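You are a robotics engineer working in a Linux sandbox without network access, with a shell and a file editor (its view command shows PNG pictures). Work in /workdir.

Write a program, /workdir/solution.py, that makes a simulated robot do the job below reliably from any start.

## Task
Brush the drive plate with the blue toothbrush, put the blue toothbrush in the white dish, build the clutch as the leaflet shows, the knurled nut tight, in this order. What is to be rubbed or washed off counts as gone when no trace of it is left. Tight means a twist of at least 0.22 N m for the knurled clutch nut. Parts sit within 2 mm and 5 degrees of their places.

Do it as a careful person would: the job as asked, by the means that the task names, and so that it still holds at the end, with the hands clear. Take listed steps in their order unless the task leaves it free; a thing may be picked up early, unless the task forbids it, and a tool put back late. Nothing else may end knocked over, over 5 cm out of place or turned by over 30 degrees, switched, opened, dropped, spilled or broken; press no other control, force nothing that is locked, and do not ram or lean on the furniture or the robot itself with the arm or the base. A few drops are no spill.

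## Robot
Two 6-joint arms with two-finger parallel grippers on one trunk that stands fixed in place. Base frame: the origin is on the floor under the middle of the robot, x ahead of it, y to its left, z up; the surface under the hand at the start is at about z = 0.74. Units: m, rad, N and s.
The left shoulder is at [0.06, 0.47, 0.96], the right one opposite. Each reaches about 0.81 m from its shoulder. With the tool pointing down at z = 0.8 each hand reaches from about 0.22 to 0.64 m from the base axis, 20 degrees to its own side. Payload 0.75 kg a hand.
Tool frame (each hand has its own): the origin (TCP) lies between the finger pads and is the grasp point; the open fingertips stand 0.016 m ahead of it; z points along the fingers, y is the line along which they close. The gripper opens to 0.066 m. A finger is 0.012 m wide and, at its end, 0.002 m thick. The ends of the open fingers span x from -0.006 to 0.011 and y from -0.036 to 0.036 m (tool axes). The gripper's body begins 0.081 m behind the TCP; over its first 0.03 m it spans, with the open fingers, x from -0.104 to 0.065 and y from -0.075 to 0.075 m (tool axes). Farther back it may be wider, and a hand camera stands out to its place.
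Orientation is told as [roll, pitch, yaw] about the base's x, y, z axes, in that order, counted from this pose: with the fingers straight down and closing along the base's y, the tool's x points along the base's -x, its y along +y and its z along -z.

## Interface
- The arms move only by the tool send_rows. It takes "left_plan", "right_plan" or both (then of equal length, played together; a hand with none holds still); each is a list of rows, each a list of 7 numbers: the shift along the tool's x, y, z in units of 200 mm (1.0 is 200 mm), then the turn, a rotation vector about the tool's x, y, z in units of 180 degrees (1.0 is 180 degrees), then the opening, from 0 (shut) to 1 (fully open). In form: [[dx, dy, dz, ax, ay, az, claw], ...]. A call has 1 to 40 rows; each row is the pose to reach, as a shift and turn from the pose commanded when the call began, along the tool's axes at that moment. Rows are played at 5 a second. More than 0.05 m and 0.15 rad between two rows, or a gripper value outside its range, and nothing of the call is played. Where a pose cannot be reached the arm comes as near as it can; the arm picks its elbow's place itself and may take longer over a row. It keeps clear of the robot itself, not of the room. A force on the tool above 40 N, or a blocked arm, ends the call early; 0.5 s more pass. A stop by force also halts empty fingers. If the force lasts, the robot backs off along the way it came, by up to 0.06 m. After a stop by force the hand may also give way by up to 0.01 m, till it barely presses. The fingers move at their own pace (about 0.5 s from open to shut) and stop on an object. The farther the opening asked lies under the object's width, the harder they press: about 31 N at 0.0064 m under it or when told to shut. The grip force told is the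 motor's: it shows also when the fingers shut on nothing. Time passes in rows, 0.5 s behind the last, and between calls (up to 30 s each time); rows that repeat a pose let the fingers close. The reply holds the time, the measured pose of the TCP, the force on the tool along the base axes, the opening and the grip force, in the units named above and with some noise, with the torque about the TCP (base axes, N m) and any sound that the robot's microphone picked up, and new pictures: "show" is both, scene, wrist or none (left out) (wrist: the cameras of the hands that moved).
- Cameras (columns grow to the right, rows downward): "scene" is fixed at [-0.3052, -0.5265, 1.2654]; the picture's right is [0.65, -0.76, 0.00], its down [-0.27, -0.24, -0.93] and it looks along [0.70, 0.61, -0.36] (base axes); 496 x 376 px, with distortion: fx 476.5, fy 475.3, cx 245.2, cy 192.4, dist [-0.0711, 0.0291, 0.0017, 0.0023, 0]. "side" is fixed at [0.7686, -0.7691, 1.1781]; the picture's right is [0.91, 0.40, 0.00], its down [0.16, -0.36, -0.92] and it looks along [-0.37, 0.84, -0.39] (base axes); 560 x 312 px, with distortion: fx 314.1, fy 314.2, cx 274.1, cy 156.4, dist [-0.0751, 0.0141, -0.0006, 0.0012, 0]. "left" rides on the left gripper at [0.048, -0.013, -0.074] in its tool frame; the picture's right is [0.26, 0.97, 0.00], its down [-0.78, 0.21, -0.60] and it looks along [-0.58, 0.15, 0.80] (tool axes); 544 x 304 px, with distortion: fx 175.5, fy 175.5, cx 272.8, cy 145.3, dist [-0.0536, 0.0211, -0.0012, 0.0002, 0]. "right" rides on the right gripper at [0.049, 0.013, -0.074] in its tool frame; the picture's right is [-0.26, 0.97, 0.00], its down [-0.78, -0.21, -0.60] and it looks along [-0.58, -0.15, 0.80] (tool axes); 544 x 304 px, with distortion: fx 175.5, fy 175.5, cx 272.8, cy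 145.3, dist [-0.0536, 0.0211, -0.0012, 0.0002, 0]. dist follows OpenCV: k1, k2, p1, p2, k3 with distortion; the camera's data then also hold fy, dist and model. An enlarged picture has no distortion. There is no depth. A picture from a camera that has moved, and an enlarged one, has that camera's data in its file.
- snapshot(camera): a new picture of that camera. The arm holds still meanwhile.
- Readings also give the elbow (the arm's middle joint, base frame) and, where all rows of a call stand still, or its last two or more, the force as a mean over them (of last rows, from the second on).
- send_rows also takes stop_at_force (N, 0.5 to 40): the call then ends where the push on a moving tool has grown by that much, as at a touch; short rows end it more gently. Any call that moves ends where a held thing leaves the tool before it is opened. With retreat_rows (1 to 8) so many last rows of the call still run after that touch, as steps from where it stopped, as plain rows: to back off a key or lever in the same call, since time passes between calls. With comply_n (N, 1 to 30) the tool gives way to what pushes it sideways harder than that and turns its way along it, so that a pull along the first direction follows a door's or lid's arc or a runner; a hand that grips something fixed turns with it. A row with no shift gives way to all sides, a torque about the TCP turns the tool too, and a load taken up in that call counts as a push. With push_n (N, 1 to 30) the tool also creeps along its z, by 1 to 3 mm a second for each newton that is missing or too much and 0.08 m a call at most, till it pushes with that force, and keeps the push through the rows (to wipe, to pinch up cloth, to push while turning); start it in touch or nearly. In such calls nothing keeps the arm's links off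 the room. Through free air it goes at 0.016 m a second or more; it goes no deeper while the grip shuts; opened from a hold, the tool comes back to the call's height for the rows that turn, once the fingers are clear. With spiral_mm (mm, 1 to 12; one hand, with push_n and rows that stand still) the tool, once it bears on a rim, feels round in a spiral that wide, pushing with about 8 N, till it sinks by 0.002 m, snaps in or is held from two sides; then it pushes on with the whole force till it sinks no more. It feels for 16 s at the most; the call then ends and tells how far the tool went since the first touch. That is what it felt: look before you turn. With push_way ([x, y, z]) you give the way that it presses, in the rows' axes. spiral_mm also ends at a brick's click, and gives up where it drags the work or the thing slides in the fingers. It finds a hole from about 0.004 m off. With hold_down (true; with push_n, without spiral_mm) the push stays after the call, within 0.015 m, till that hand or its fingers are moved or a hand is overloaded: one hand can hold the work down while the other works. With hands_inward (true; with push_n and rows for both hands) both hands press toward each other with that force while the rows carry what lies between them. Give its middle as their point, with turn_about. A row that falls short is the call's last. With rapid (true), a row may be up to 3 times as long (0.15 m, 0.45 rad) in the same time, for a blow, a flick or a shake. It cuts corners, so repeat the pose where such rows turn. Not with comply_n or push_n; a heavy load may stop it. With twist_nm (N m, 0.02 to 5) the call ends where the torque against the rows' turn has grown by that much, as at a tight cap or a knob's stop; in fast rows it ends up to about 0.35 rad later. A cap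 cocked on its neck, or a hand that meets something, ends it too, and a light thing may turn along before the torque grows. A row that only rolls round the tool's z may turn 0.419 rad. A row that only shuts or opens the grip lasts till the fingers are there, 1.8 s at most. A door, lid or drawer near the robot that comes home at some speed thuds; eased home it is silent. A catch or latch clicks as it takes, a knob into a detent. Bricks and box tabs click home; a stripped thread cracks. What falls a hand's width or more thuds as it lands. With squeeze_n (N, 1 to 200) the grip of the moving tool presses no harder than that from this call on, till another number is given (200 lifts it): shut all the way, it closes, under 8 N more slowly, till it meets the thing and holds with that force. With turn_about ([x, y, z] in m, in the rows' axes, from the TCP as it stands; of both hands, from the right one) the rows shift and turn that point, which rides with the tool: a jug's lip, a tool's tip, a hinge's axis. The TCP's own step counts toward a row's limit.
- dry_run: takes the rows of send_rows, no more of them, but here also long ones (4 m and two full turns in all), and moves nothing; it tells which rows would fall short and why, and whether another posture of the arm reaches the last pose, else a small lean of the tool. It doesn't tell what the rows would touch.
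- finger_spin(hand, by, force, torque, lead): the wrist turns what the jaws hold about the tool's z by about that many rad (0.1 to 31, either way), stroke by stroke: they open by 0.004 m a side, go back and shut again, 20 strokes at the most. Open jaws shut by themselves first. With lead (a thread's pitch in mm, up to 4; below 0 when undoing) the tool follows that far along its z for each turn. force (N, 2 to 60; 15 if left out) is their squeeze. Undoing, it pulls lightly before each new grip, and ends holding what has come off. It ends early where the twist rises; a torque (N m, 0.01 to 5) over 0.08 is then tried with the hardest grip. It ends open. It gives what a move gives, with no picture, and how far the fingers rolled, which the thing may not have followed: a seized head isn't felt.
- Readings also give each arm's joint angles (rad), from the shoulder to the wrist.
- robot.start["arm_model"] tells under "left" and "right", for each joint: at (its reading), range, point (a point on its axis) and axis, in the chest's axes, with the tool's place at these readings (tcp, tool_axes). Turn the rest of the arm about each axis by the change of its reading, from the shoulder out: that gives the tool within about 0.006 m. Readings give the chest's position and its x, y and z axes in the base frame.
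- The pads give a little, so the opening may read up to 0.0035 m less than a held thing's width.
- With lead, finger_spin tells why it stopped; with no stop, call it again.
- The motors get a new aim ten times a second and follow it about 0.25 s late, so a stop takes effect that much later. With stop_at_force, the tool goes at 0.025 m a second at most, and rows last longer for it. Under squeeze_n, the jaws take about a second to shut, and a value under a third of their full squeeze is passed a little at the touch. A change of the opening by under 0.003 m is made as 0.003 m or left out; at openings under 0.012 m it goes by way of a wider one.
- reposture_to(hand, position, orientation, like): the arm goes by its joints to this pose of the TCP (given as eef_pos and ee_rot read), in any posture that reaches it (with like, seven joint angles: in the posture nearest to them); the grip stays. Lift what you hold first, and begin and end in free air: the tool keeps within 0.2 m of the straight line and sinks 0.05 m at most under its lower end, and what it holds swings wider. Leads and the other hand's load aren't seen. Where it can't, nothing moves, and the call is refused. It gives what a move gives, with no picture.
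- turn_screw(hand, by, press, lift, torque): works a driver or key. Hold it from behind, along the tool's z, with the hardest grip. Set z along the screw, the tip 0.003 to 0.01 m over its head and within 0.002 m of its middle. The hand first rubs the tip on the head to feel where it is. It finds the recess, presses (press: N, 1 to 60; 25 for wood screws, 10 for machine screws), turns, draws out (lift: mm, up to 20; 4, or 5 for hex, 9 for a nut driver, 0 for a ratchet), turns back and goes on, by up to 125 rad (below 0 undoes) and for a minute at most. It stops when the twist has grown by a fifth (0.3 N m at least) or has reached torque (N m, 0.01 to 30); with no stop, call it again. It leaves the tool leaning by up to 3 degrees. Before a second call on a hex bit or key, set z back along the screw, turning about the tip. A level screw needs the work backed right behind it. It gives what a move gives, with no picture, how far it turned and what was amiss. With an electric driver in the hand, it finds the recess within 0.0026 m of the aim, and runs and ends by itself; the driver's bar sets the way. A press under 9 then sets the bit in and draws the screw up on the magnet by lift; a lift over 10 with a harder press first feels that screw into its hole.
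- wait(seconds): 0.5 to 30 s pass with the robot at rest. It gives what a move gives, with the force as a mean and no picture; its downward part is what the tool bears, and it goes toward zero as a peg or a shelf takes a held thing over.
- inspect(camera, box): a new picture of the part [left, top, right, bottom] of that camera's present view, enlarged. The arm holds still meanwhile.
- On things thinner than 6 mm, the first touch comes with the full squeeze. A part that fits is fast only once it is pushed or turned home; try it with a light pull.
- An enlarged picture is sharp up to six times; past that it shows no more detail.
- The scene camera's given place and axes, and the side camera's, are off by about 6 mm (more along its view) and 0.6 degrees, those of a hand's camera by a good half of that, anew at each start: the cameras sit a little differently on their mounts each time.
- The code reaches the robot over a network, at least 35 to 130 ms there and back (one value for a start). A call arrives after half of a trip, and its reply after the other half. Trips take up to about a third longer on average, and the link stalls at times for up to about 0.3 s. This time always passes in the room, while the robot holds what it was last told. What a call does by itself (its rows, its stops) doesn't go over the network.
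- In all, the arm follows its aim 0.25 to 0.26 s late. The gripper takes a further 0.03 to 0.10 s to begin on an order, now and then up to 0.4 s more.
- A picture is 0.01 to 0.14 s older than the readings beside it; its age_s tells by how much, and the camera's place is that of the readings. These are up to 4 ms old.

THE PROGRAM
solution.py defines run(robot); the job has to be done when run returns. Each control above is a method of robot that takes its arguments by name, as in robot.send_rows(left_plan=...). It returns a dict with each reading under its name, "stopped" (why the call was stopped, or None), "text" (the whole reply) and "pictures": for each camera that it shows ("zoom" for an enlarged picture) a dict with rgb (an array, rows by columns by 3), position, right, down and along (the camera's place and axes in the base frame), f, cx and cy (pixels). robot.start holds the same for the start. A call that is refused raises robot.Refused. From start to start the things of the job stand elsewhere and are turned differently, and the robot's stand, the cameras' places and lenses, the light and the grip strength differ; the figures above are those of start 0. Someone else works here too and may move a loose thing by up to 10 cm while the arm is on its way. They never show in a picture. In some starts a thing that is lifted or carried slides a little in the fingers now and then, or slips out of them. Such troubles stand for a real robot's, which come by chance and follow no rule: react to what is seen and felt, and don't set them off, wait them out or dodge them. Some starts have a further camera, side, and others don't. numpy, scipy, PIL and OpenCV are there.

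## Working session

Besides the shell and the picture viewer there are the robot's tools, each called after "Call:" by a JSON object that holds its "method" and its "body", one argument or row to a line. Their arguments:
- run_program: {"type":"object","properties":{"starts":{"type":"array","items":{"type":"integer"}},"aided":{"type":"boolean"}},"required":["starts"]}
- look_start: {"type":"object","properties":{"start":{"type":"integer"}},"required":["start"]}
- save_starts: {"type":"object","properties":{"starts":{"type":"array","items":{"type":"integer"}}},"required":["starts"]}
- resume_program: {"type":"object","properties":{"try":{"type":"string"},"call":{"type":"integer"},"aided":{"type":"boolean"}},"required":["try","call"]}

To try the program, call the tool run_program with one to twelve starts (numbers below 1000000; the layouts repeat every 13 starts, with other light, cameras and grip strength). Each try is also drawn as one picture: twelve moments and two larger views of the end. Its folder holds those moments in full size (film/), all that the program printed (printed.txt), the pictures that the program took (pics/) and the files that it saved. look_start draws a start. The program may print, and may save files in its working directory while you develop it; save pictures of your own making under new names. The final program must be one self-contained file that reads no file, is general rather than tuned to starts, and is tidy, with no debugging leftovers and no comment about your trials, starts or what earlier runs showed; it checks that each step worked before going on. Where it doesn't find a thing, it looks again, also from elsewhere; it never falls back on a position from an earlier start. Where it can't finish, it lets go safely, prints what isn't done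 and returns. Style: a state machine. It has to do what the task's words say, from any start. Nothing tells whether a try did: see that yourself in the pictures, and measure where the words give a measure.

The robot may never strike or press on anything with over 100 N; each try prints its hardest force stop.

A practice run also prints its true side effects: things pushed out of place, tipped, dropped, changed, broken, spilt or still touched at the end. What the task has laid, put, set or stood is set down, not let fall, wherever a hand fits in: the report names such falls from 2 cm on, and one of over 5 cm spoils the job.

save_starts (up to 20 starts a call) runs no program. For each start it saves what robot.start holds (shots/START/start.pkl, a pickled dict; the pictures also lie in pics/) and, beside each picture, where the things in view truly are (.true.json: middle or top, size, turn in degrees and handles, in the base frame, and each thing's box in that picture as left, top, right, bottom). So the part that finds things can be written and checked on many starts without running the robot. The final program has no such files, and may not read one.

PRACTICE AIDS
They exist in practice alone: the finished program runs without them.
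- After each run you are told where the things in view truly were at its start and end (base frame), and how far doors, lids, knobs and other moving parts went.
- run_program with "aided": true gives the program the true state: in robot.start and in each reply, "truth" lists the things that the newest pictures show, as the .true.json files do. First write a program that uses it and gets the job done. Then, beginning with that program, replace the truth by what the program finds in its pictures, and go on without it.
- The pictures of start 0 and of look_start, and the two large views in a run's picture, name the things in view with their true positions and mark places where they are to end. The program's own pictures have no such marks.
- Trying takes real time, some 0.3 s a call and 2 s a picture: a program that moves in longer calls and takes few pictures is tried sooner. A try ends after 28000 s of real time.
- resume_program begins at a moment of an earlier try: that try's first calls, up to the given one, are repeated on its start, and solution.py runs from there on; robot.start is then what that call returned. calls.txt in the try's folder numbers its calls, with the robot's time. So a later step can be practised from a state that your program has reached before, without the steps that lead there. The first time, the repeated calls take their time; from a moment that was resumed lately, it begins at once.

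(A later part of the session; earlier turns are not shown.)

```bash
cd /workdir && cat src/i_a_world.py src/i_b_chart.py src/j_plan.py
```

```text
# ----------------------------------------------------------------------------- what lies where

class Thing:
    """Something on the table, where it was last seen."""

    def __init__(self, kind, T, level=TABLE):
        self.kind, self.T = kind, T
        self.level = level          # the height that it lies flat on, if that is known
        self.spot = None            # its place in the calibration, for as long as it stays put
        self.rest = None            # what it lies on, if not on the table
        self.known = False          # it has been seen from close by
        self.staged = False         # it has been moved to a handier place
        self.fitted = False

    @property
    def middle(self):
        return move(self.T, UP * self.kind.height / 2)

    @property
    def points(self):
        return move(self.T, self.kind.points)

    @property
    def lying(self):
        return tilt_of(self.T) > 45 * DEG

    @property
    def landmark(self):
        return self.kind in LANDMARKS and self.level is not None and not self.fitted

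    def spread(self, doubt, turn):
        """The covariance, in its own frame, of its pose if it may be this far off along the table."""
        rise, tilt = (0, 0) if self.level is not None else (max(doubt / 2, 2 * MM), max(10 * doubt, 2 * DEG))
        back = carry(pose(axes=self.T[:3, :3].T))
        return back @ scatter([doubt, doubt, rise], [tilt, tilt, turn]) @ back.T

    def postures(self, bearing):
        """The poses that cannot be told apart from afar, the usual one first."""
        if self.kind is BRUSH and not self.known:
            return [self.T, self.T @ flat(0, 0, 0, np.pi)]
        if self.kind is SPRING and not self.known:
            on_side = pose((-SPRING.height / 2, 0, SPRING.radius), rot([0, np.pi / 2, 0]))
            return [self.T] + [flat(*self.T[:3, 3], bearing + yaw) @ on_side
                               for yaw in np.arange(100, 270, 20) * DEG]
        return [self.T]


AWKWARD = 8                 # the cost of a pose that is taken only for want of a better one


class World:
    """The things that are known, and the room that they leave."""

    CARRY = 45 * MM             # nothing travels lower than this over the table

    def __init__(self):
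        self.things = []
        self.ground = np.zeros((0, 2))      # points where things were found, so that there is table

    def all(self, kind):
        return [thing for thing in self.things if thing.kind is kind]

    def one(self, kind):
        return self.all(kind)[0]

    def add(self, thing):
        if thing.rest:
            self.things = [other for other in self.things
                           if other.kind is not thing.rest.kind or length(other.middle - thing.rest.middle) > 0.04]
            self.things.append(thing.rest)
        self.things.append(thing)

    def vacancy(self, kind, place):
        """How believable it is, from 0 to 1, that one more such thing lies at a place."""
        belief = 1.0
        for thing in self.things:
            if thing.kind is LEAFLET:
                belief *= (place - thing.T[:2, 3]) @ unit(thing.T[:2, 0]) < 0
            elif thing.kind is kind:
                belief *= length(place - thing.middle[:2]) > kind.radius + 8 * MM
            elif thing.kind is not DISC_REST and within(thing.points, place):
                belief = min(belief, 0.5)
        return belief

    def clearance(self, points, ignore=()):
        """How far the nearest of the points is from the table or from any thing."""
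        least = points[:, 2].min() - TABLE
        for thing in self.things:
            offset = points - thing.middle
            near = points[np.sum(offset ** 2, 1) < (thing.kind.radius + thing.kind.height + 0.03) ** 2]
            if len(near) and thing not in ignore:
                least = min(least, thing.kind.shape.distance(move(inv(thing.T), near)).min())
        return least

    def lift(self, points):
        """How much higher the points have to be to pass over everything."""
        lift = max(0.0, TABLE + self.CARRY - points[:, 2].min())
        while lift < 0.2 and self.clearance(points + UP * lift) < 16 * MM:
            lift += 8 * MM
        return lift

    def crowding(self, T, width, ignore=()):
        """How tight a pose is for the hand; infinite if it does not fit."""
        fingers = self.clearance(move(T, finger_points(width)) + UP * 4 * MM, ignore)
        room = self.clearance(move(T, BODY)) if fingers > 0 else 0.0
        if room < 1 * MM:
            return np.inf
        return (2 * max(0, 1 - fingers / (4 * MM)) ** 2 + 2 * max(0, 1 - room / (20 * MM)) ** 2
                + AWKWARD * (room < 6 * MM))

    def free_spots(self, thing, shoulders):
        """Places with room for a thing, the best for arms with these shoulders first."""
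        taken = np.vstack([other.points[:, :2] for other in self.things if other is not thing])
        outline = outline_of(self.ground)
        spots = np.mgrid[0.2:0.8:0.01, -0.6:0.7:0.01].reshape(2, -1).T
        spots = spots[[cv2.pointPolygonTest(outline, tuple(spot.tolist()), False) > 0 for spot in spots]]
        room = cKDTree(taken).query(spots)[0] - thing.kind.radius
        far = np.max([np.linalg.norm(spots - shoulder[:2], axis=1) for shoulder in shoulders], 0)
        cost = 4 * (1 - room / 0.035).clip(0) ** 2 + ((far - 0.5) / 0.1).clip(0) ** 2
        chosen = []
        for index in np.argsort(cost):
            if room[index] > 4 * MM and all(length(spots[index] - spot[:2]) > 0.025 for spot in chosen):
                chosen.append(np.r_[spots[index], TABLE])
            if len(chosen) == 6:
                break
        return chosen


def outline_of(points):
    return cv2.convexHull(points[:, :2].astype(np.float32))


def within(points, place):
    """Whether a place lies within the outline of some points, seen from above."""
    return cv2.pointPolygonTest(outline_of(points), tuple(place[:2].tolist()), False) > 0


# ----------------------------------------------------------------------------- finding things

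def ramp(value, low, high):
    return np.clip((value - low) / (high - low), 0, 1).astype(np.float32)


class Chart:
    """The table from above, put together from pictures as it looks at one height."""

    CELL = 1.5 * MM
    GRID = np.stack(np.meshgrid(np.arange(0.15, 0.88, CELL), np.arange(-0.55, 0.8, CELL), indexing="ij"), -1)

    def __init__(self, shots, height):
        ground = np.dstack([self.GRID, np.full(self.GRID.shape[:2], TABLE + height)])
        total, weight = np.zeros(ground.shape), np.zeros(ground.shape[:2])
        for hand, view in shots:
            points = move(inv(hand.camera(view)), ground)
            pixels = view.pixels(points)
            seen = view.open_at(pixels) & (points[..., 2] > 0.05)
            colour = np.log(view.sample(pixels, view.rgb).astype(np.float32) + 6)
            if not seen.any():
                continue
            share = seen * (0.3 / np.linalg.norm(points, axis=2)) ** 4
            total = total + (colour - np.median(colour[share > 0.2 * share.max()], 0)) * share[..., None]
            weight = weight + share
        image = (total / (weight[..., None] + 1e-9)).astype(np.float32)
        red, green, blue = np.moveaxis(image, 2, 0)
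        self.white = ramp(image.min(2), 0.25, 0.45)
        self.slate = ramp(blue - red, 0.15, 0.4)
        self.blue = ramp(blue - green, 0.25, 0.5)
        self.green = ramp(green - np.maximum(red, blue), 0.1, 0.35)
        self.orange = ramp(red - blue, 0.35, 0.65)
        slope = (cv2.Sobel(image, cv2.CV_32F, 0, 1) + 1j * cv2.Sobel(image, cv2.CV_32F, 1, 0)) / 8
        whole = cv2.erode((weight > 0).astype(np.uint8), np.ones((3, 3)))
        self.edges = whole * np.sum(slope ** 2, 2) / (np.sum(np.abs(slope) ** 2, 2) + 0.05 ** 2)

    def window(self, reach):
        """The places round a cell, in mm and as complex numbers."""
        ticks = np.arange(-int(reach * MM / self.CELL), int(reach * MM / self.CELL) + 1) * self.CELL / MM
        return ticks[:, None] + 1j * ticks

    @staticmethod
    def mean(layer, weights):
        return cv2.filter2D(layer.astype(np.float32), -1, weights.astype(np.float32), borderType=cv2.BORDER_CONSTANT)

    def rim(self, radius, width=1.5):
        """How much of a circle of this radius (mm) round each cell is an edge."""
        at = self.window(radius + 3 * width)
        band = np.exp(-0.5 * ((np.abs(at) - radius) / width) ** 2)
        band = band / band.sum() * np.exp(2j * np.angle(at))
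        return (self.mean(self.edges.real, band.real) + self.mean(self.edges.imag, band.imag)).clip(0)

    def ring(self, layer, inner, outer):
        radius = np.abs(self.window(outer))
        inside = (radius >= inner) & (radius <= outer)
        return self.mean(layer, inside / inside.sum())

    def box(self, layer, half, border, yaw):
        """By how much more a box shows of a colour than its border does."""
        at = self.window(np.hypot(*half) + 2 * border) * np.exp(-1j * yaw)
        beyond = np.maximum(np.abs(at.real) - half[0], np.abs(at.imag) - half[1])
        inside, round_it = beyond < 0, (beyond > 3) & (beyond < 3 + border)
        return self.mean(layer, inside / inside.sum() - round_it / round_it.sum())

    def foot(self, yaw):
        """How well the lower edge of the white leaflet runs through each cell."""
        at = self.window(240) * np.exp(-1j * yaw)
        strip = (np.abs(at.real) < 12) & (np.abs(at.imag) < 210)
        return self.mean(self.white, 2 * strip * np.sign(at.real) / strip.sum())

    def likeness(self, kind, yaw):
        """How much each cell looks like the middle of such a thing, from 0 to 1."""
        if kind is JIG:
            return 1.5 * self.ring(self.slate, 50, 80) - 2 * self.ring(np.maximum(self.slate, self.white), 110, 130)
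        if kind is PLATE:
            return np.maximum(self.rim(56.85) - self.rim(48), 1.5 * self.rim(40, 9))
        if kind in DISCS:
            lining = self.ring(self.orange, 34, 46)
            return (np.sqrt(self.rim(49.7) * self.rim(30.5)) - self.rim(40)) * (
                lining if kind is FRICTION else 1 - lining)
        if kind is COVER:
            return np.sqrt(self.rim(46.5) * (self.rim(20.6) + self.rim(14.2)) / 2) - self.rim(35)
        if kind is NUT:
            brass = self.ring(self.orange, 9, 15) - self.ring(self.orange, 23, 29)
            return np.sqrt(self.rim(17.5) * self.rim(6.2)) + 0.3 * brass - self.rim(26)
        if kind is SPRING:
            return self.ring(self.green, 0, 7) - 2 * self.ring(self.green, 18, 26)
        if kind is BRUSH:
            return self.box(self.blue, (93, 6), 9, yaw)
        return self.box(self.white, (116, 46), 15, yaw) if kind is DISH else self.foot(yaw)

    def candidates(self, kind):
        """The likely places of such things, as (likeness, place, yaw)."""
        yaws = {BRUSH: np.arange(-90, 90, 4), DISH: np.arange(-90, 90, 6), LEAFLET: np.arange(-24, 25, 2)}
        yaws = np.array(yaws.get(kind, [0])) * DEG
        maps = np.array([self.likeness(kind, yaw) for yaw in yaws])
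        best, found = maps.max(0), []
        while len(found) < 24 and best.max() > 0.1:
            cell = np.unravel_index(np.argmax(best), best.shape)
            found.append((float(best[cell]), self.GRID[cell], yaws[np.argmax(maps[:, cell[0], cell[1]])]))
            best[np.linalg.norm(self.GRID - self.GRID[cell], axis=2) < kind.radius + 8 * MM] = 0
        return found

    def rest_under(self, place):
        """The wooden rest whose crossbar shows in the bore of a disc, if there is one."""
        at = (self.GRID - place) @ [1, 1j] / MM
        wood, at = self.orange[np.abs(at) < 23], at[np.abs(at) < 23]
        yaws = np.arange(0, 180, 2) * DEG
        bars = [np.abs((at * np.exp(-1j * yaw)).real) < 10 for yaw in yaws]
        contrast = [wood[bar].mean() - wood[~bar].mean() for bar in bars]
        return Thing(DISC_REST, flat(*place, TABLE, yaws[np.argmax(contrast)])) if max(contrast) > 0.15 else None

    def things(self, kind, world):
        """The things of a kind that the chart shows and the world does not hold, the likeliest first."""
        found = [(likeness * world.vacancy(kind, place), place, yaw) for likeness, place, yaw in self.candidates(kind)]
        things = []
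        for likeness, place, yaw in sorted(found, key=lambda item: -item[0]):
            if likeness > STOCK[kind][1]:
                rest = self.rest_under(place) if kind in DISCS else None
                level = TABLE + (REST if rest else 0)
                lean = pose(axes=rot([0, 25 * DEG * (kind is LEAFLET), 0]))
                things.append(Thing(kind, flat(*place, level, yaw) @ lean, level))
                things[-1].rest = rest
        return things


# What is to be found, the plainest first: the height of the chart that shows it, and its least likeness.
STOCK = {JIG: (16 * MM, 0.4), LEAFLET: (4 * MM, 0.5), DISH: (16 * MM, 0.55), BRUSH: (16 * MM, 0.3),
         FRICTION: (16 * MM, 0.22), STEEL: (16 * MM, 0.25), COVER: (4 * MM, 0.25), PLATE: (4 * MM, 0.2),
         NUT: (16 * MM, 0.25), SPRING: (16 * MM, 0.3)}


def browning(view, T):
    """How much browner than the table each sixteenth of the drive plate's face is; nan where hidden."""
    angles = spokes(128, FIRST_SECTOR + np.pi / 128)[:, None]

    def tint(points):
        pixels = view.pixels(move(T, points))
        colour = view.sample(pixels, view.rgb).astype(float)
        hidden = PLATE.shape.hides(points.reshape(-1, 3) + UP * 3 * MM, inv(T)[:3, 3], 2 * MM)
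        in_hole = np.linalg.norm(points[:, :, None, :2] - HOLES[:, :2], axis=3).min(2) < 8.5 * MM
        shown = view.open_at(pixels) & (colour.max(2) < 248) & ~hidden.reshape(in_hole.shape) & ~in_hole
        return np.ma.array(np.log((colour[..., 0] + 3) / (colour[..., 2] + 3)), mask=~shown)

    face = tint(polar(np.arange(28, 54, 2) * MM, angles, FACE)).reshape(16, -1)
    table = np.ma.median(tint(polar(np.arange(68, 84, 2) * MM, angles)))
    return np.where(face.count(1) > 20, np.ma.filled(np.ma.median(face, 1) - table, np.nan), np.nan)


FIRST_SECTOR = -4 * DEG
CLEAN = 0.185               # bare steel is no browner than this


# ----------------------------------------------------------------------------- grips

class Grip:
    """A way to hold a part: the tool's pose in the part's frame, and the openings for it."""

    def __init__(self, T, width, gap, cost=0.0, flush=False):
        self.T, self.width, self.opening = T, width, min(width + 2 * gap, OPENING)
        self.cost = cost
        self.flush = flush          # the fingertips stand on what the part lies on


def pinch(middle, heading, tilt, low):
    """The tool's pose that has the pads' middle line at a point, and their ends at height low."""
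    pad = finger_corners(0.0, 1)[[0, 1, 5, 4]] @ leaning(0, tilt).T
    pad[:, 2] += (lift := low - pad[:, 2].min())
    across = [a[0] + (b[0] - a[0]) * (middle[2] - a[2]) / (b[2] - a[2])
              for a, b in zip(pad, np.roll(pad, -1, 0)) if (a[2] - middle[2]) * (b[2] - middle[2]) < 0]
    return flat(middle[0], middle[1], 0, heading) @ pose((-np.mean(across), 0, lift), leaning(0, tilt))


TILTS = np.array([0, 10, 18, 25, 30, 35, 40, 45]) * DEG
HEADINGS = spokes(24)

# For the round parts: width, room beside each finger, and the choices of the fingertips'
# height, the height of the hold and their cost.
ROUND_GRIPS = {PLATE: (28.4, 9, [(18, 28, 0)]), COVER: (40, 9, [(5, 9, 0)]), NUT: (35, 9, [(3.5, 9, 0)]),
               SPRING: (10.4, 8, [(11, 17, 0), (15, 19, 1)])}
# For the discs: the inner and outer radius of the wall, at the tabs or teeth and between them.
WALL_GRIPS = {FRICTION: [(30.8, 54.45), (30.8, 49.45)], STEEL: [(26.65, 50), (30.35, 50)]}


def grips_for(thing):
    """All the ways to take a thing as it lies."""
    kind = thing.kind
    if kind is BRUSH:
        return [Grip(pinch(BRUSH_HOLD, 0, tilt, 11 * MM), 12 * MM, 10 * MM) for tilt in TILTS[2:-1]]
    if kind in DISCS:
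        return wall_grips(thing)
    if thing.lying:
        hold = move(thing.T, UP * 15 * MM) - UP * kind.radius
        ground = inv(thing.T) @ flat(*hold, np.arctan2(thing.T[1, 2], thing.T[0, 2]) + np.pi)
        return [Grip(ground @ pinch((0, 0, kind.radius), 0, tilt, 1.5 * MM), 10.4 * MM, 8 * MM)
                for tilt in np.arange(35, 60, 5) * DEG]
    width, gap, holds = ROUND_GRIPS[kind]
    return [Grip(pinch((0, 0, hold * MM), heading, tilt, low * MM), width * MM, gap * MM, cost + 2 * tilt ** 2)
            for low, hold, cost in holds for tilt in TILTS for heading in HEADINGS]


def wall_grips(disc):
    """A disc is too wide for the hand, so it is taken by its wall: one finger goes into its bore."""
    kind, grips = disc.kind, []
    for index, angle in enumerate(spokes(2 * round(2 * np.pi / kind.shape.period))):
        inner, outer = np.array(WALL_GRIPS[kind][index % 2]) * MM
        middle = polar((inner + outer) / 2, angle, kind.height / 2)
        for heading in (angle + np.pi / 2, angle - np.pi / 2):
            for tilt in TILTS:
                grip = Grip(pinch(middle, heading, tilt, -1.2 * MM), outer - inner, 6 * MM, 2 * tilt ** 2)
                tips = move(disc.T @ grip.T, np.r_[finger_points(grip.opening), finger_points(grip.width)])
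                if not disc.rest or disc.rest.kind.shape.distance(move(inv(disc.rest.T), tips)).min() < 3 * MM:
                    grip.T, grip.flush, grip.cost = shifted(grip.T, UP * 1.2 * MM), True, grip.cost + 2
                grips.append(grip)
    return grips


BRUSH_HOLD = np.array([75, 0, 17.5]) * MM       # by its head, where it cannot pivot in the fingers
BRUSH_TOE = np.array([87, 0, 4.5]) * MM
SCRUBBING = pose(axes=rot([0, 12 * DEG, 0])) @ pose(-BRUSH_TOE)     # the brush, from its bristles' tip


class Planner:
    """Chooses grips, places and strokes that the arms can reach and that leave room for the hand."""

    def __init__(self, world):
        self.world = world
        self.failed = []            # poses of the tool at which a taking went wrong

    def cost(self, arm, T, width, rise, ignore=()):
        """The cost of a pose of the tool that is come down on from a height."""
        cost = arm.strain(T)
        if cost < np.inf:
            cost += 0.3 * arm.strain(shifted(T, UP * rise))
        if cost < np.inf:
            cost += self.world.crowding(T, width, ignore)
        return cost

    def taking(self, arm, thing, grip):
        T = thing.T @ grip.T
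        shunned = sum(length(step_of(inv(T) @ other) / [0.01, 0.01, 0.01, 0.3, 0.3, 0.3]) < 1 for other in self.failed)
        return grip.cost + 2 * shunned + self.cost(arm, T, grip.opening, 30 * MM, [thing])

    def taking_later(self, arm, thing):
        """The least cost of taking a thing once the clutch stands on the jig."""
        self.world.things.append(Thing(CLUTCH, self.world.one(JIG).T))
        cost = min(self.taking(arm, thing, grip) for grip in grips_for(thing))
        self.world.things.pop()
        return cost

    def best(self, arm, thing, places, rise=30 * MM):
        """The best grip on a thing for putting it in one of the places, that place, and their cost."""
        known, best = {}, (None, None, np.inf)
        for grip in grips_for(thing):
            taking = self.taking(arm, thing, grip)
            if taking >= best[2]:
                continue
            for place in places:
                T = place @ grip.T
                key = tuple(np.round(T[:3] * 2000).ravel().astype(int))
                if key not in known:
                    known[key] = self.cost(arm, T, grip.width + 5 * MM, rise, [thing])
                if taking + known[key] < best[2]:
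                    best = grip, place, taking + known[key]
        return best

    def place_for(self, hand, places, rise):
        """The best of the places for the thing as it lies in the hand; None if none will do."""
        costs = [self.cost(hand, place @ hand.grasp, hand.width + 5 * MM, rise) for place in places]
        return places[int(np.argmin(costs))] if min(costs, default=np.inf) < np.inf else None

    def shift(self, hand, thing, user, onward):
        """The grip and the place with which a hand best puts a part ready for its user, and their cost.
        onward(part) tells the cost of the work that is to follow."""
        best = None, None, np.inf
        for spot in self.world.free_spots(thing, [hand.chain.shoulder, user.chain.shoulder]):
            for yaws in HEADINGS[::2, None] if thing.kind is PLATE else [HEADINGS]:
                self.world.things.remove(thing)
                later = onward(Thing(thing.kind, flat(*spot, yaws[0])))
                self.world.things.append(thing)
                if later < best[2]:
                    grip, place, cost = self.best(hand, thing, [flat(*(spot + UP * MM), yaw) for yaw in yaws])
                    if later + cost < best[2]:
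                        best = grip, shifted(place, -UP * MM), later + cost
        return best

    def rubbing(self, hand, plate, grasp):
        """The cost of reaching all round the plate with the brush."""
        face = flat(*move(plate.T, UP * FACE), hand.bearing(plate.middle))
        return sum(hand.strain(face @ flat(*polar(42 * MM, angle), aside) @ SCRUBBING @ grasp)
                   for angle, aside in ((0.4, -0.8), (-0.4, 0.8), (np.pi, 0.0)))

    def stroke(self, hand, plate, angle):
        """The tool's pose in the middle of a brush stroke near an angle on the plate, and half its length.
        Strokes swing about the shoulder, whose lag then tells how hard the bristles bear."""
        points, options = np.r_[finger_points(hand.width), move(inv(hand.grasp), BRUSH.points)], []
        for radius, off, half, aside in product((38, 42, 46), (0, -9, 9, -18, 18), (20, 16, 13), range(-80, 81, 20)):
            toe = move(plate.T, polar(radius * MM, angle + off * DEG, FACE))
            home = hand.bearing(toe)
            way = polar(half * MM, home + np.pi / 2)
            T = flat(*toe, home + aside * DEG) @ SCRUBBING @ hand.grasp
            if max(length((toe + side * 0.8 * way - plate.middle)[:2]) for side in (1, -1)) < 54 * MM:
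                cost = abs(radius - 40) / 8 + (off / 10) ** 2 + (20 - half) / 5 + (aside / 60) ** 2 + hand.strain(T)
                options.append((cost, T, way))
        for cost, T, way in sorted(options, key=lambda option: option[0]):
            if cost == np.inf:
                break
            swept = [shifted(T, share * way) for share in (-0.9, 0, 0.9)]
            local = np.vstack([move(inv(plate.T) @ P, points) for P in swept])
            hub = np.where(local[:, 2] < 10 * MM, 22 * MM, 18 * MM) * (local[:, 2] < PLATE.height + 5 * MM)
            if np.all(np.linalg.norm(local[:, :2], axis=1) >= hub) and all(
                    self.world.clearance(move(P, hand.bulk()) + UP * 4 * MM, [plate]) > 6 * MM for P in swept):
                return T, length(way)
        return None, 0.0

    def turns(self, hand, nut):
        """The grip on the nut that allows the longest turns, and the yaws from and to which it turns."""
        home, options = hand.bearing(nut.middle), []
        for tilt in TILTS:
            grasp, ends = pinch((0, 0, 9 * MM), 0, tilt, 3.5 * MM), []
            for way in (5 * DEG, -5 * DEG):
                yaw = home
                while abs(yaw - home) < 2.3 and self.cost(hand, flat(*nut.T[:3, 3], yaw + way) @ grasp,
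                                                          NUT_OPENING, 10 * MM, [nut]) < 4:
                    yaw += way
                ends.append(yaw)
            options.append((ends[0] - ends[1] - tilt, grasp, *ends))
        return max(options, key=lambda option: option[0])[1:]


NUT_OPENING = 46 * MM
```

```bash
cd /workdir && cat src/k_hand.py src/l_team.py
```

```text
# ----------------------------------------------------------------------------- a hand at work

class Mishap(Exception):
    """A step went wrong in a way that a fresh look may mend."""


class Search:
    """Where an opening may be, given the places at which a part has met its rim."""

    GRID = np.stack(np.meshgrid(*[np.arange(-4, 4.01, 0.2)] * 2), -1) * MM

    def __init__(self, window):
        self.window = window
        self.belief = (1 + np.sum(self.GRID ** 2, -1) / MM ** 2) ** -2.0

    def missed(self, place):
        self.belief *= 1 - 0.85 * np.exp(-np.sum((self.GRID - place) ** 2, -1) / self.window ** 2)

    def best(self):
        chance = cv2.GaussianBlur(self.belief, (0, 0), 0.6 * self.window / (0.2 * MM))
        return np.r_[self.GRID[np.unravel_index(np.argmax(chance), chance.shape)], 0]


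class Hand(Arm):
    """An arm at work: it looks at things, takes them and sets them down."""

    def __init__(self, robot, name, world):
        super().__init__(robot, name)
        self.world, self.calibration = world, Calibration(self)
        self.held = None            # the thing in the hand
        self.hold = None            # the grip that was chosen for it
        self.grasp = None           # the tool's pose in that thing's frame, as last seen

    # -- travelling

    def bulk(self):
        """Points on the hand and on what it holds, in the tool frame."""
        points = np.r_[finger_points(max(self.width, self.claw * OPENING)), BODY]
        return np.r_[points, move(inv(self.grasp), self.held.kind.points)] if self.held else points

    def travel(self, T):
        """Go to a pose, as low as is safe but over everything on the way."""
        points = self.bulk()
        poses = [self.tool_at(q) for q in [self.goal] + self.sweep(self.joints_for(T))]
        lifts = np.pad([self.world.lift(move(P, points)) for P in poses], 1, "edge")
        way = [self.raised(P, lifts[k:k + 3].max()) for k, P in enumerate(poses)]
        route = self.line(way[0], 15 * MM) + [self.joints_for(way[0])] * int(lifts[0] > 10 * MM)
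        for start, end in zip(way, way[1:]):
            route += self.line(end, 40 * MM, start)
        route += [route[-1]] * int(lifts[-1] > 10 * MM) + self.line(T, 12 * MM, way[-1])
        self.need(self.send(route + route[-1:], learn=length(route[-1] - self.goal)))

    def need(self, arrived):
        """Raise a mishap if a move was cut short or the held thing has gone."""
        if self.held and (self.width < 0.5 * self.hold.width or self.says("left the tool")):
            lost = self.let_go()
            lost.T, lost.known = flat(*lost.T[:2, 3], TABLE, yaw_of(lost.T)), False
            lost.level = TABLE if lost.kind in (SPRING, NUT) else None
            raise Mishap(f"the {lost.kind.name} slipped out of the hand")
        if not arrived:
            raise Mishap(f"the {self.name} arm was stopped")

    def park(self):
        side = np.sign(self.chain.shoulder[1])
        self.travel(pose(self.chain.shoulder + [0.24, 0.04 * side, -0.02], leaning(0.15 * side, 0)))

    def view_pose(self, point, distance, turn=0.0, lean=0.0):
        """A pose from which the camera sees a point behind the fingers."""
        home, points = self.bearing(point), self.bulk()
        for farther in (0, 0.03, 0.06):
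            for angle in sorted(np.arange(-0.3, 1.1, 0.05), key=lambda angle: abs(angle - lean)):
                R = rot(polar(angle, home - np.pi / 2)) @ leaning(home + turn, 0)
                ray = unit(R @ [-0.3, self.mount[1, 3] * (40 if self.held else -5), 1.0])
                T = pose(point - ray * (distance + farther) - R @ self.mount[:3, 3], R)
                if self.strain(T) < 4 and self.world.clearance(move(T, points)) > 20 * MM:
                    return T
        return None

    def view(self, point, distance, turn=0.0, lean=0.0):
        """Go where the camera sees a point; False if there is no such place."""
        self.claw = self.claw if self.held else 1.0
        T = self.view_pose(point, distance, turn, lean)
        if T is not None:
            self.travel(T)
        return T is not None

    # -- looking

    def picture(self, points, margin=0.0, of_held=False):
        """A picture enlarged round points in the room, with the fingers and a brush in them struck out."""
        points = (points[:, None] + polar(margin, spokes(4))).reshape(-1, 3)
        view = self.look(move(inv(self.tool @ self.mount), points))
        mask_fingers(view, self.width, self.mount)
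        if self.held and self.held.kind is BRUSH and not of_held:
            mask(view, move(inv(self.grasp @ self.mount), BRUSH.points))
        return view

    def camera(self, view):
        return self.tool_at(view.q) @ self.mount

    def hiders(self, view, thing):
        """What may hide a thing, with its pose in the camera."""
        back = inv(self.camera(view))
        near = [(other.kind.shape, back @ other.T) for other in self.world.things
                if other is not thing and other.kind.shape.solids
                and length(other.middle - thing.middle) < other.kind.radius + thing.kind.radius + 0.02]
        if self.held and self.held is not thing:
            near.append((self.held.kind.shape, inv(self.grasp @ self.mount)))
        return near

    def learn_mount(self):
        """Find how the camera sits on the hand, from the fingers in its pictures."""
        for width in (0.6 * OPENING, OPENING):
            self.grip(width)
            shape, T = finger_shape(self.width, self.mount), inv(self.mount)
            view = self.look(move(T, shape.rows[:, :3]), 0.25)
            _, found = view.match(shape, T, 0.08 * view.f, blur=1.5)
            fit = refine(shape, pose(found[:3, 3], T[:3, :3]), [(view, np.eye(4), [])],
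                         scatter(4 * MM, 0.01), 10, T)
            if fit.share > 0.6:
                self.calibration.add_mount(fit)

    def seek(self, view, thing, doubt, turn):
        """Fit a thing that may be this far off its pose to a picture."""
        spread = self.calibration.doubt(view, thing.T, thing.spot) + thing.spread(doubt, turn)
        return locate(view, thing.kind.shape, inv(self.camera(view)) @ thing.T,
                      spread + scatter(2.5 * MM, DEG) * thing.landmark, self.hiders(view, thing))

    def sight(self, thing, doubt, turn, view=None):
        """Look at a thing that may be this far off its pose, and correct the pose.
        A landmark also improves the calibration. False if the thing is not there."""
        calibration = self.calibration
        view = view or self.picture(thing.points, 3 * doubt + 3 * MM)
        fit = self.seek(view, thing, doubt, turn)
        self.note("sight", view, thing.kind, fit, thing.T)
        if fit.share < 0.5 or fit.count < 20:
            return False
        if thing.landmark:
            if thing.spot not in calibration.spots:
                thing.spot = Spot(self.camera(view) @ fit.T, thing.level)
            calibration.add(view, thing.spot, fit)
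            fit = refine(thing.kind.shape, fit.T, [(view, np.eye(4), self.hiders(view, thing))],
                         calibration.doubt(view, thing.spot.T, thing.spot), 2,
                         inv(self.camera(view)) @ thing.spot.T)
        T = self.camera(view) @ fit.T
        thing.T = T if thing.lying or thing.level is None else flat(*T[:3, 3], yaw_of(T))
        return True

    def recognise(self, thing):
        """Look at a thing from close by, in whichever way it may lie; False if it is not there."""
        if not self.view(thing.middle, 0.12 + 0.8 * min(thing.kind.radius, 0.1)):
            return False
        view, thing.spot = self.picture(thing.points, 27 * MM), None
        turn = np.pi if thing.kind in LANDMARKS and not thing.known else 8 * DEG
        postures, shares = thing.postures(self.bearing(thing.middle)), []
        for thing.T in postures if len(postures) > 1 else []:
            shares.append(self.seek(view, thing, 8 * MM, turn).share + 0.05 * (not shares))
        thing.T = postures[int(np.argmax(shares or [0]))]
        if not self.sight(thing, 8 * MM, turn, view):
            return False
        if thing.rest:
            thing.rest.T = flat(*thing.T[:2, 3], TABLE, yaw_of(thing.rest.T))
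            self.sight(thing.rest, 1.5 * MM, 8 * DEG, view)
        thing.known = True
        return True

    def note(self, *what):
        pass

    def calibrate(self, thing, distance):
        """Look at a thing from five sides, to find the errors in the arm's readings."""
        seen, doubt, turn = 0, 15 * MM, 5 * DEG
        for aside, lean, scale in ((0, 0, 1.1), (1.2, 0.3, 1), (-1.2, 0.15, 1), (0, 0.6, 1), (-0.3, 0.1, 0.9)):
            if self.view(thing.middle, distance * scale, aside, lean) and self.sight(thing, doubt, turn):
                seen, doubt, turn = seen + 1, 2 * MM, DEG
        return seen >= 4

    def check_hold(self, loose):
        """See how the thing lies in the hand; `loose` widens the search for it."""
        kind, G = self.held.kind, self.grasp
        self.held.T = self.tool @ inv(G)
        view = self.picture(self.held.points, 5 * MM * loose + 3 * MM, of_held=True)
        pads = carry(flat(*move(G, TIP), np.arctan2(-G[0, 1], G[1, 1])))
        spread = pads @ scatter(np.array([1, 0.3, 0.5]) * MM, np.array([0.4, 1, 2]) * DEG) @ pads.T
        fit, wide = (locate(view, kind.shape, inv(G @ self.mount), spread * scale ** 2, self.hiders(view, self.held))
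                     for scale in (loose, 6))
        self.note("hold", view, kind, fit, self.held.T, wide)
        if wide.share > max(fit.share + 0.12, 0.55):
            fit = wide
        if fit.share > 0.42 and fit.count > 12:
            self.grasp = inv(self.mount @ fit.T)

    # -- taking and setting down

    def take(self, thing, grip):
        """Come down on a thing, close on it and lift it."""
        self.claw = grip.opening / OPENING
        self.travel(shifted(thing.T @ grip.T, UP * (thing.kind.height + 14 * MM)))
        if not self.sight(thing, 2 * MM, 1.5 * DEG):
            raise Mishap(f"the {thing.kind.name} is not where it was")
        T = thing.T @ grip.T
        self.need(self.poise(shifted(T, UP * 5 * MM), within=1.0 * MM))
        for attempt in range(5):
            self.need(self.stroke(shifted(T, -UP * 1.2 * MM * grip.flush), 9 * MM, not grip.flush))
            miss = self.miss(T)
            self.note("take", miss)
            if length(miss[:2]) < 1.5 * MM and (grip.flush or abs(miss[2]) < 0.8 * MM):
                break
        if not grip.flush:
            self.ease()
        self.grip(0, 6, squeeze_n=200)
        G = inv(thing.T) @ self.tool
        self.note("closed", self.miss(T))
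        if not -4 * MM < self.width - grip.width < 2.5 * MM:
            self.release(grip.opening, 30 * MM)
            raise Mishap(f"the fingers missed the {thing.kind.name}")
        self.held, self.hold = thing, grip
        self.grasp = G @ pose((0, (inv(G) @ grip.T)[1, 3], 0))
        self.world.things.remove(thing)
        self.need(self.slide(self.raised(T, 35 * MM), 6 * MM))
        self.check_hold(2.5)

    def let_go(self):
        """Give the held thing back to the world, where the hand last had it."""
        thing, self.held = self.held, None
        thing.T, thing.spot, thing.rest, thing.level = self.tool @ inv(self.grasp), None, None, None
        self.world.things.append(thing)
        return thing

    def release(self, opening, rise):
        """Open the fingers and draw the hand straight up."""
        if self.held:
            self.let_go()
        self.ease()
        self.grip(opening)
        self.slide(self.raised(self.tool, rise), 6 * MM)

    def held_miss(self, T):
        """By what the held thing is off from a pose."""
        return (self.tool @ inv(self.grasp))[:3, 3] - T[:3, 3]

    def enter(self, gate, depth, window, tries=10):
        """Peck the held part past a rim that it meets at the pose `gate`; False if it will not go."""
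        search, bias = Search(window), np.zeros(3)
        for _ in range(tries):
            aim = search.best()
            self.need(self.stroke(shifted(gate, aim + bias - UP * depth) @ self.grasp, depth + 5 * MM))
            miss = self.held_miss(gate)
            self.note("peck", miss, aim, bias)
            if miss[2] < -0.5 * depth:
                return True
            search.missed(miss[:2])
            bias[:2] += 0.5 * (aim - miss)[:2]
        return False

    def settle(self, T):
        """Lower the held part to a pose until it bears; the height by which it stays short."""
        self.need(self.slide(shifted(T, -UP * 1.5 * MM) @ self.grasp, 3 * MM))
        for beyond in (3.5 * MM, 5.5 * MM):
            if self.held_miss(T)[2] > 1.5 * MM:
                self.need(self.slide(shifted(T, -UP * beyond) @ self.grasp, 3 * MM))
        self.note("settle", self.held_miss(T))
        return self.held_miss(T)[2]

    def set_down(self, place):
        """Stand the held thing in a place and let go of it."""
        thing = self.held
        self.travel(shifted(place, UP * 20 * MM) @ self.grasp)
        self.check_hold(1.5)
        low = max(0.0, -move(self.grasp, finger_points(self.width))[:, 2].min())
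        self.need(self.poise(shifted(place, UP * (low + 5 * MM)) @ self.grasp, within=1.5 * MM))
        self.need(self.stroke(shifted(place, UP * (low - 0.7 * MM)) @ self.grasp, 8 * MM))
        self.note("set", self.held_miss(place))
        self.release(self.width + 10 * MM, 40 * MM)
        thing.T, thing.level = flat(*thing.T[:2, 3], TABLE, yaw_of(thing.T)), TABLE


# ----------------------------------------------------------------------------- both hands

ROWS = (0.33, 0.5, 0.67)
SCANS = {"left": [(x, y) for y, way in ((0.56, 1), (0.27, -1), (-0.02, 1)) for x in ROWS[::way]],
         "right": [(x, y) for y, way in ((-0.33, 1), (-0.04, -1)) for x in ROWS[::way]]}
FIELD = np.array([[0.11, 0.2, 0], [0.11, -0.2, 0], [-0.11, 0.17, 0], [-0.11, -0.17, 0]])


class Team:
    """Both hands, of which one at a time is out over the table, and their search for things."""

    def __init__(self, robot):
        self.world = World()
        self.planner = Planner(self.world)
        self.left, self.right = self.hands = [Hand(robot, name, self.world) for name in ("left", "right")]
        self.out = self.right

    def use(self, hand):
        if self.out is not hand:
            self.out.park()
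            self.out = hand
        return hand

    def scan(self, hand, places=None, shift=(0, 0)):
        """Pictures from high over some places, or else over the hand's whole side of the table."""
        self.use(hand)
        points = [np.r_[np.add(place[:2], shift), TABLE] for place in (SCANS[hand.name] if places is None else places)]
        return [(hand, hand.picture(point + FIELD)) for point in points
                if hand.view(point, 0.34, -0.8 * hand.bearing(point), 0.15)]

    def take_stock(self, shots):
        """Enter what the pictures show of the things that are still missing; True if none is left."""
        charts = {height: Chart(shots, height) for height in {height for height, _ in STOCK.values()}}
        for kind, (height, _) in STOCK.items():
            missing = kind.count - len(self.world.all(kind))
            for thing in charts[height].things(kind, self.world)[:missing] if missing else []:
                self.world.add(thing)
        self.world.ground = np.vstack([thing.points[:, :2] for thing in self.world.things if thing.kind is not LEAFLET])
        return all(len(self.world.all(kind)) == kind.count for kind in STOCK)

    def search(self, kind, hand, near=None):
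        """Look for a thing round a place, and then all over the table."""
        other = self.right if hand is self.left else self.left
        rounds = [] if near is None else [(hand, [near]), (hand, near + polar(0.12, spokes(4)))]
        for scanner, places in rounds + [(hand, None), (other, None)]:
            chart = Chart(self.scan(scanner, places), STOCK[kind][0])
            for thing in chart.things(kind, self.world)[:2]:
                thing.level = None if kind is BRUSH else thing.level
                self.world.add(thing)
                if scanner.recognise(thing):
                    return thing
                self.world.things.remove(thing)
        raise Mishap(f"no {kind.name} is to be found")

    def loose(self, kind):
        """The things of a kind that are not on the jig; they are sought if none is known."""
        things = [thing for thing in self.world.all(kind) if not thing.fitted]
        return things or [self.search(kind, self.out)]

    def find(self, hand, thing):
        """The thing as seen from close by, or the one that is found in its stead."""
        if self.use(hand).recognise(thing):
            return thing
        self.world.things.remove(thing)
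        return self.search(thing.kind, hand, thing.middle)

    def align(self, by_left, by_right):
        """Make both arms agree on a point that they have seen."""
        ways = [np.cross(UP, by_left - hand.chain.shoulder)[:2] * sign for hand, sign in zip(self.hands, (1, -1))]
        angles = np.linalg.solve(np.column_stack(ways), (by_right - by_left)[:2])
        if np.abs(angles).max() > 8 * DEG:
            raise Mishap("the arms do not agree on where the drive plate lies")
        turn, _ = [hand.calibration.swing(angle) for hand, angle in zip(self.hands, angles)]
        for thing in self.world.things:
            thing.T = turn @ thing.T

    def shift(self, thing, user, onward):
        """Move a part to where its user can work with it."""
        plans = [(hand, *self.planner.shift(hand, thing, user, onward)) for hand in self.hands if not hand.held]
        hand, grip, place, cost = min(plans, key=lambda plan: plan[3])
        if cost == np.inf:
            raise Mishap(f"the {thing.kind.name} is out of reach")
        thing = self.find(hand, thing)
        grip, place, cost = self.planner.shift(hand, thing, user, onward)
        if cost < np.inf:
            self.take(hand, thing, grip)
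            hand.set_down(place)
            thing.staged = True

    def take(self, hand, thing, grip):
        self.planner.failed.append(thing.T @ grip.T)
        self.use(hand).take(thing, grip)
        self.planner.failed.pop()

    def put_down(self, hand):
        """Stand the held thing on a free part of the table."""
        spots = self.world.free_spots(hand.held, [hand.chain.shoulder])
        for spot in spots:
            place = self.planner.place_for(hand, [flat(*(spot + UP * MM), yaw) for yaw in HEADINGS], 30 * MM)
            if place is not None:
                return self.use(hand).set_down(shifted(place, -UP * MM))
        raise Mishap(f"there is no room for the {hand.held.kind.name}")
```

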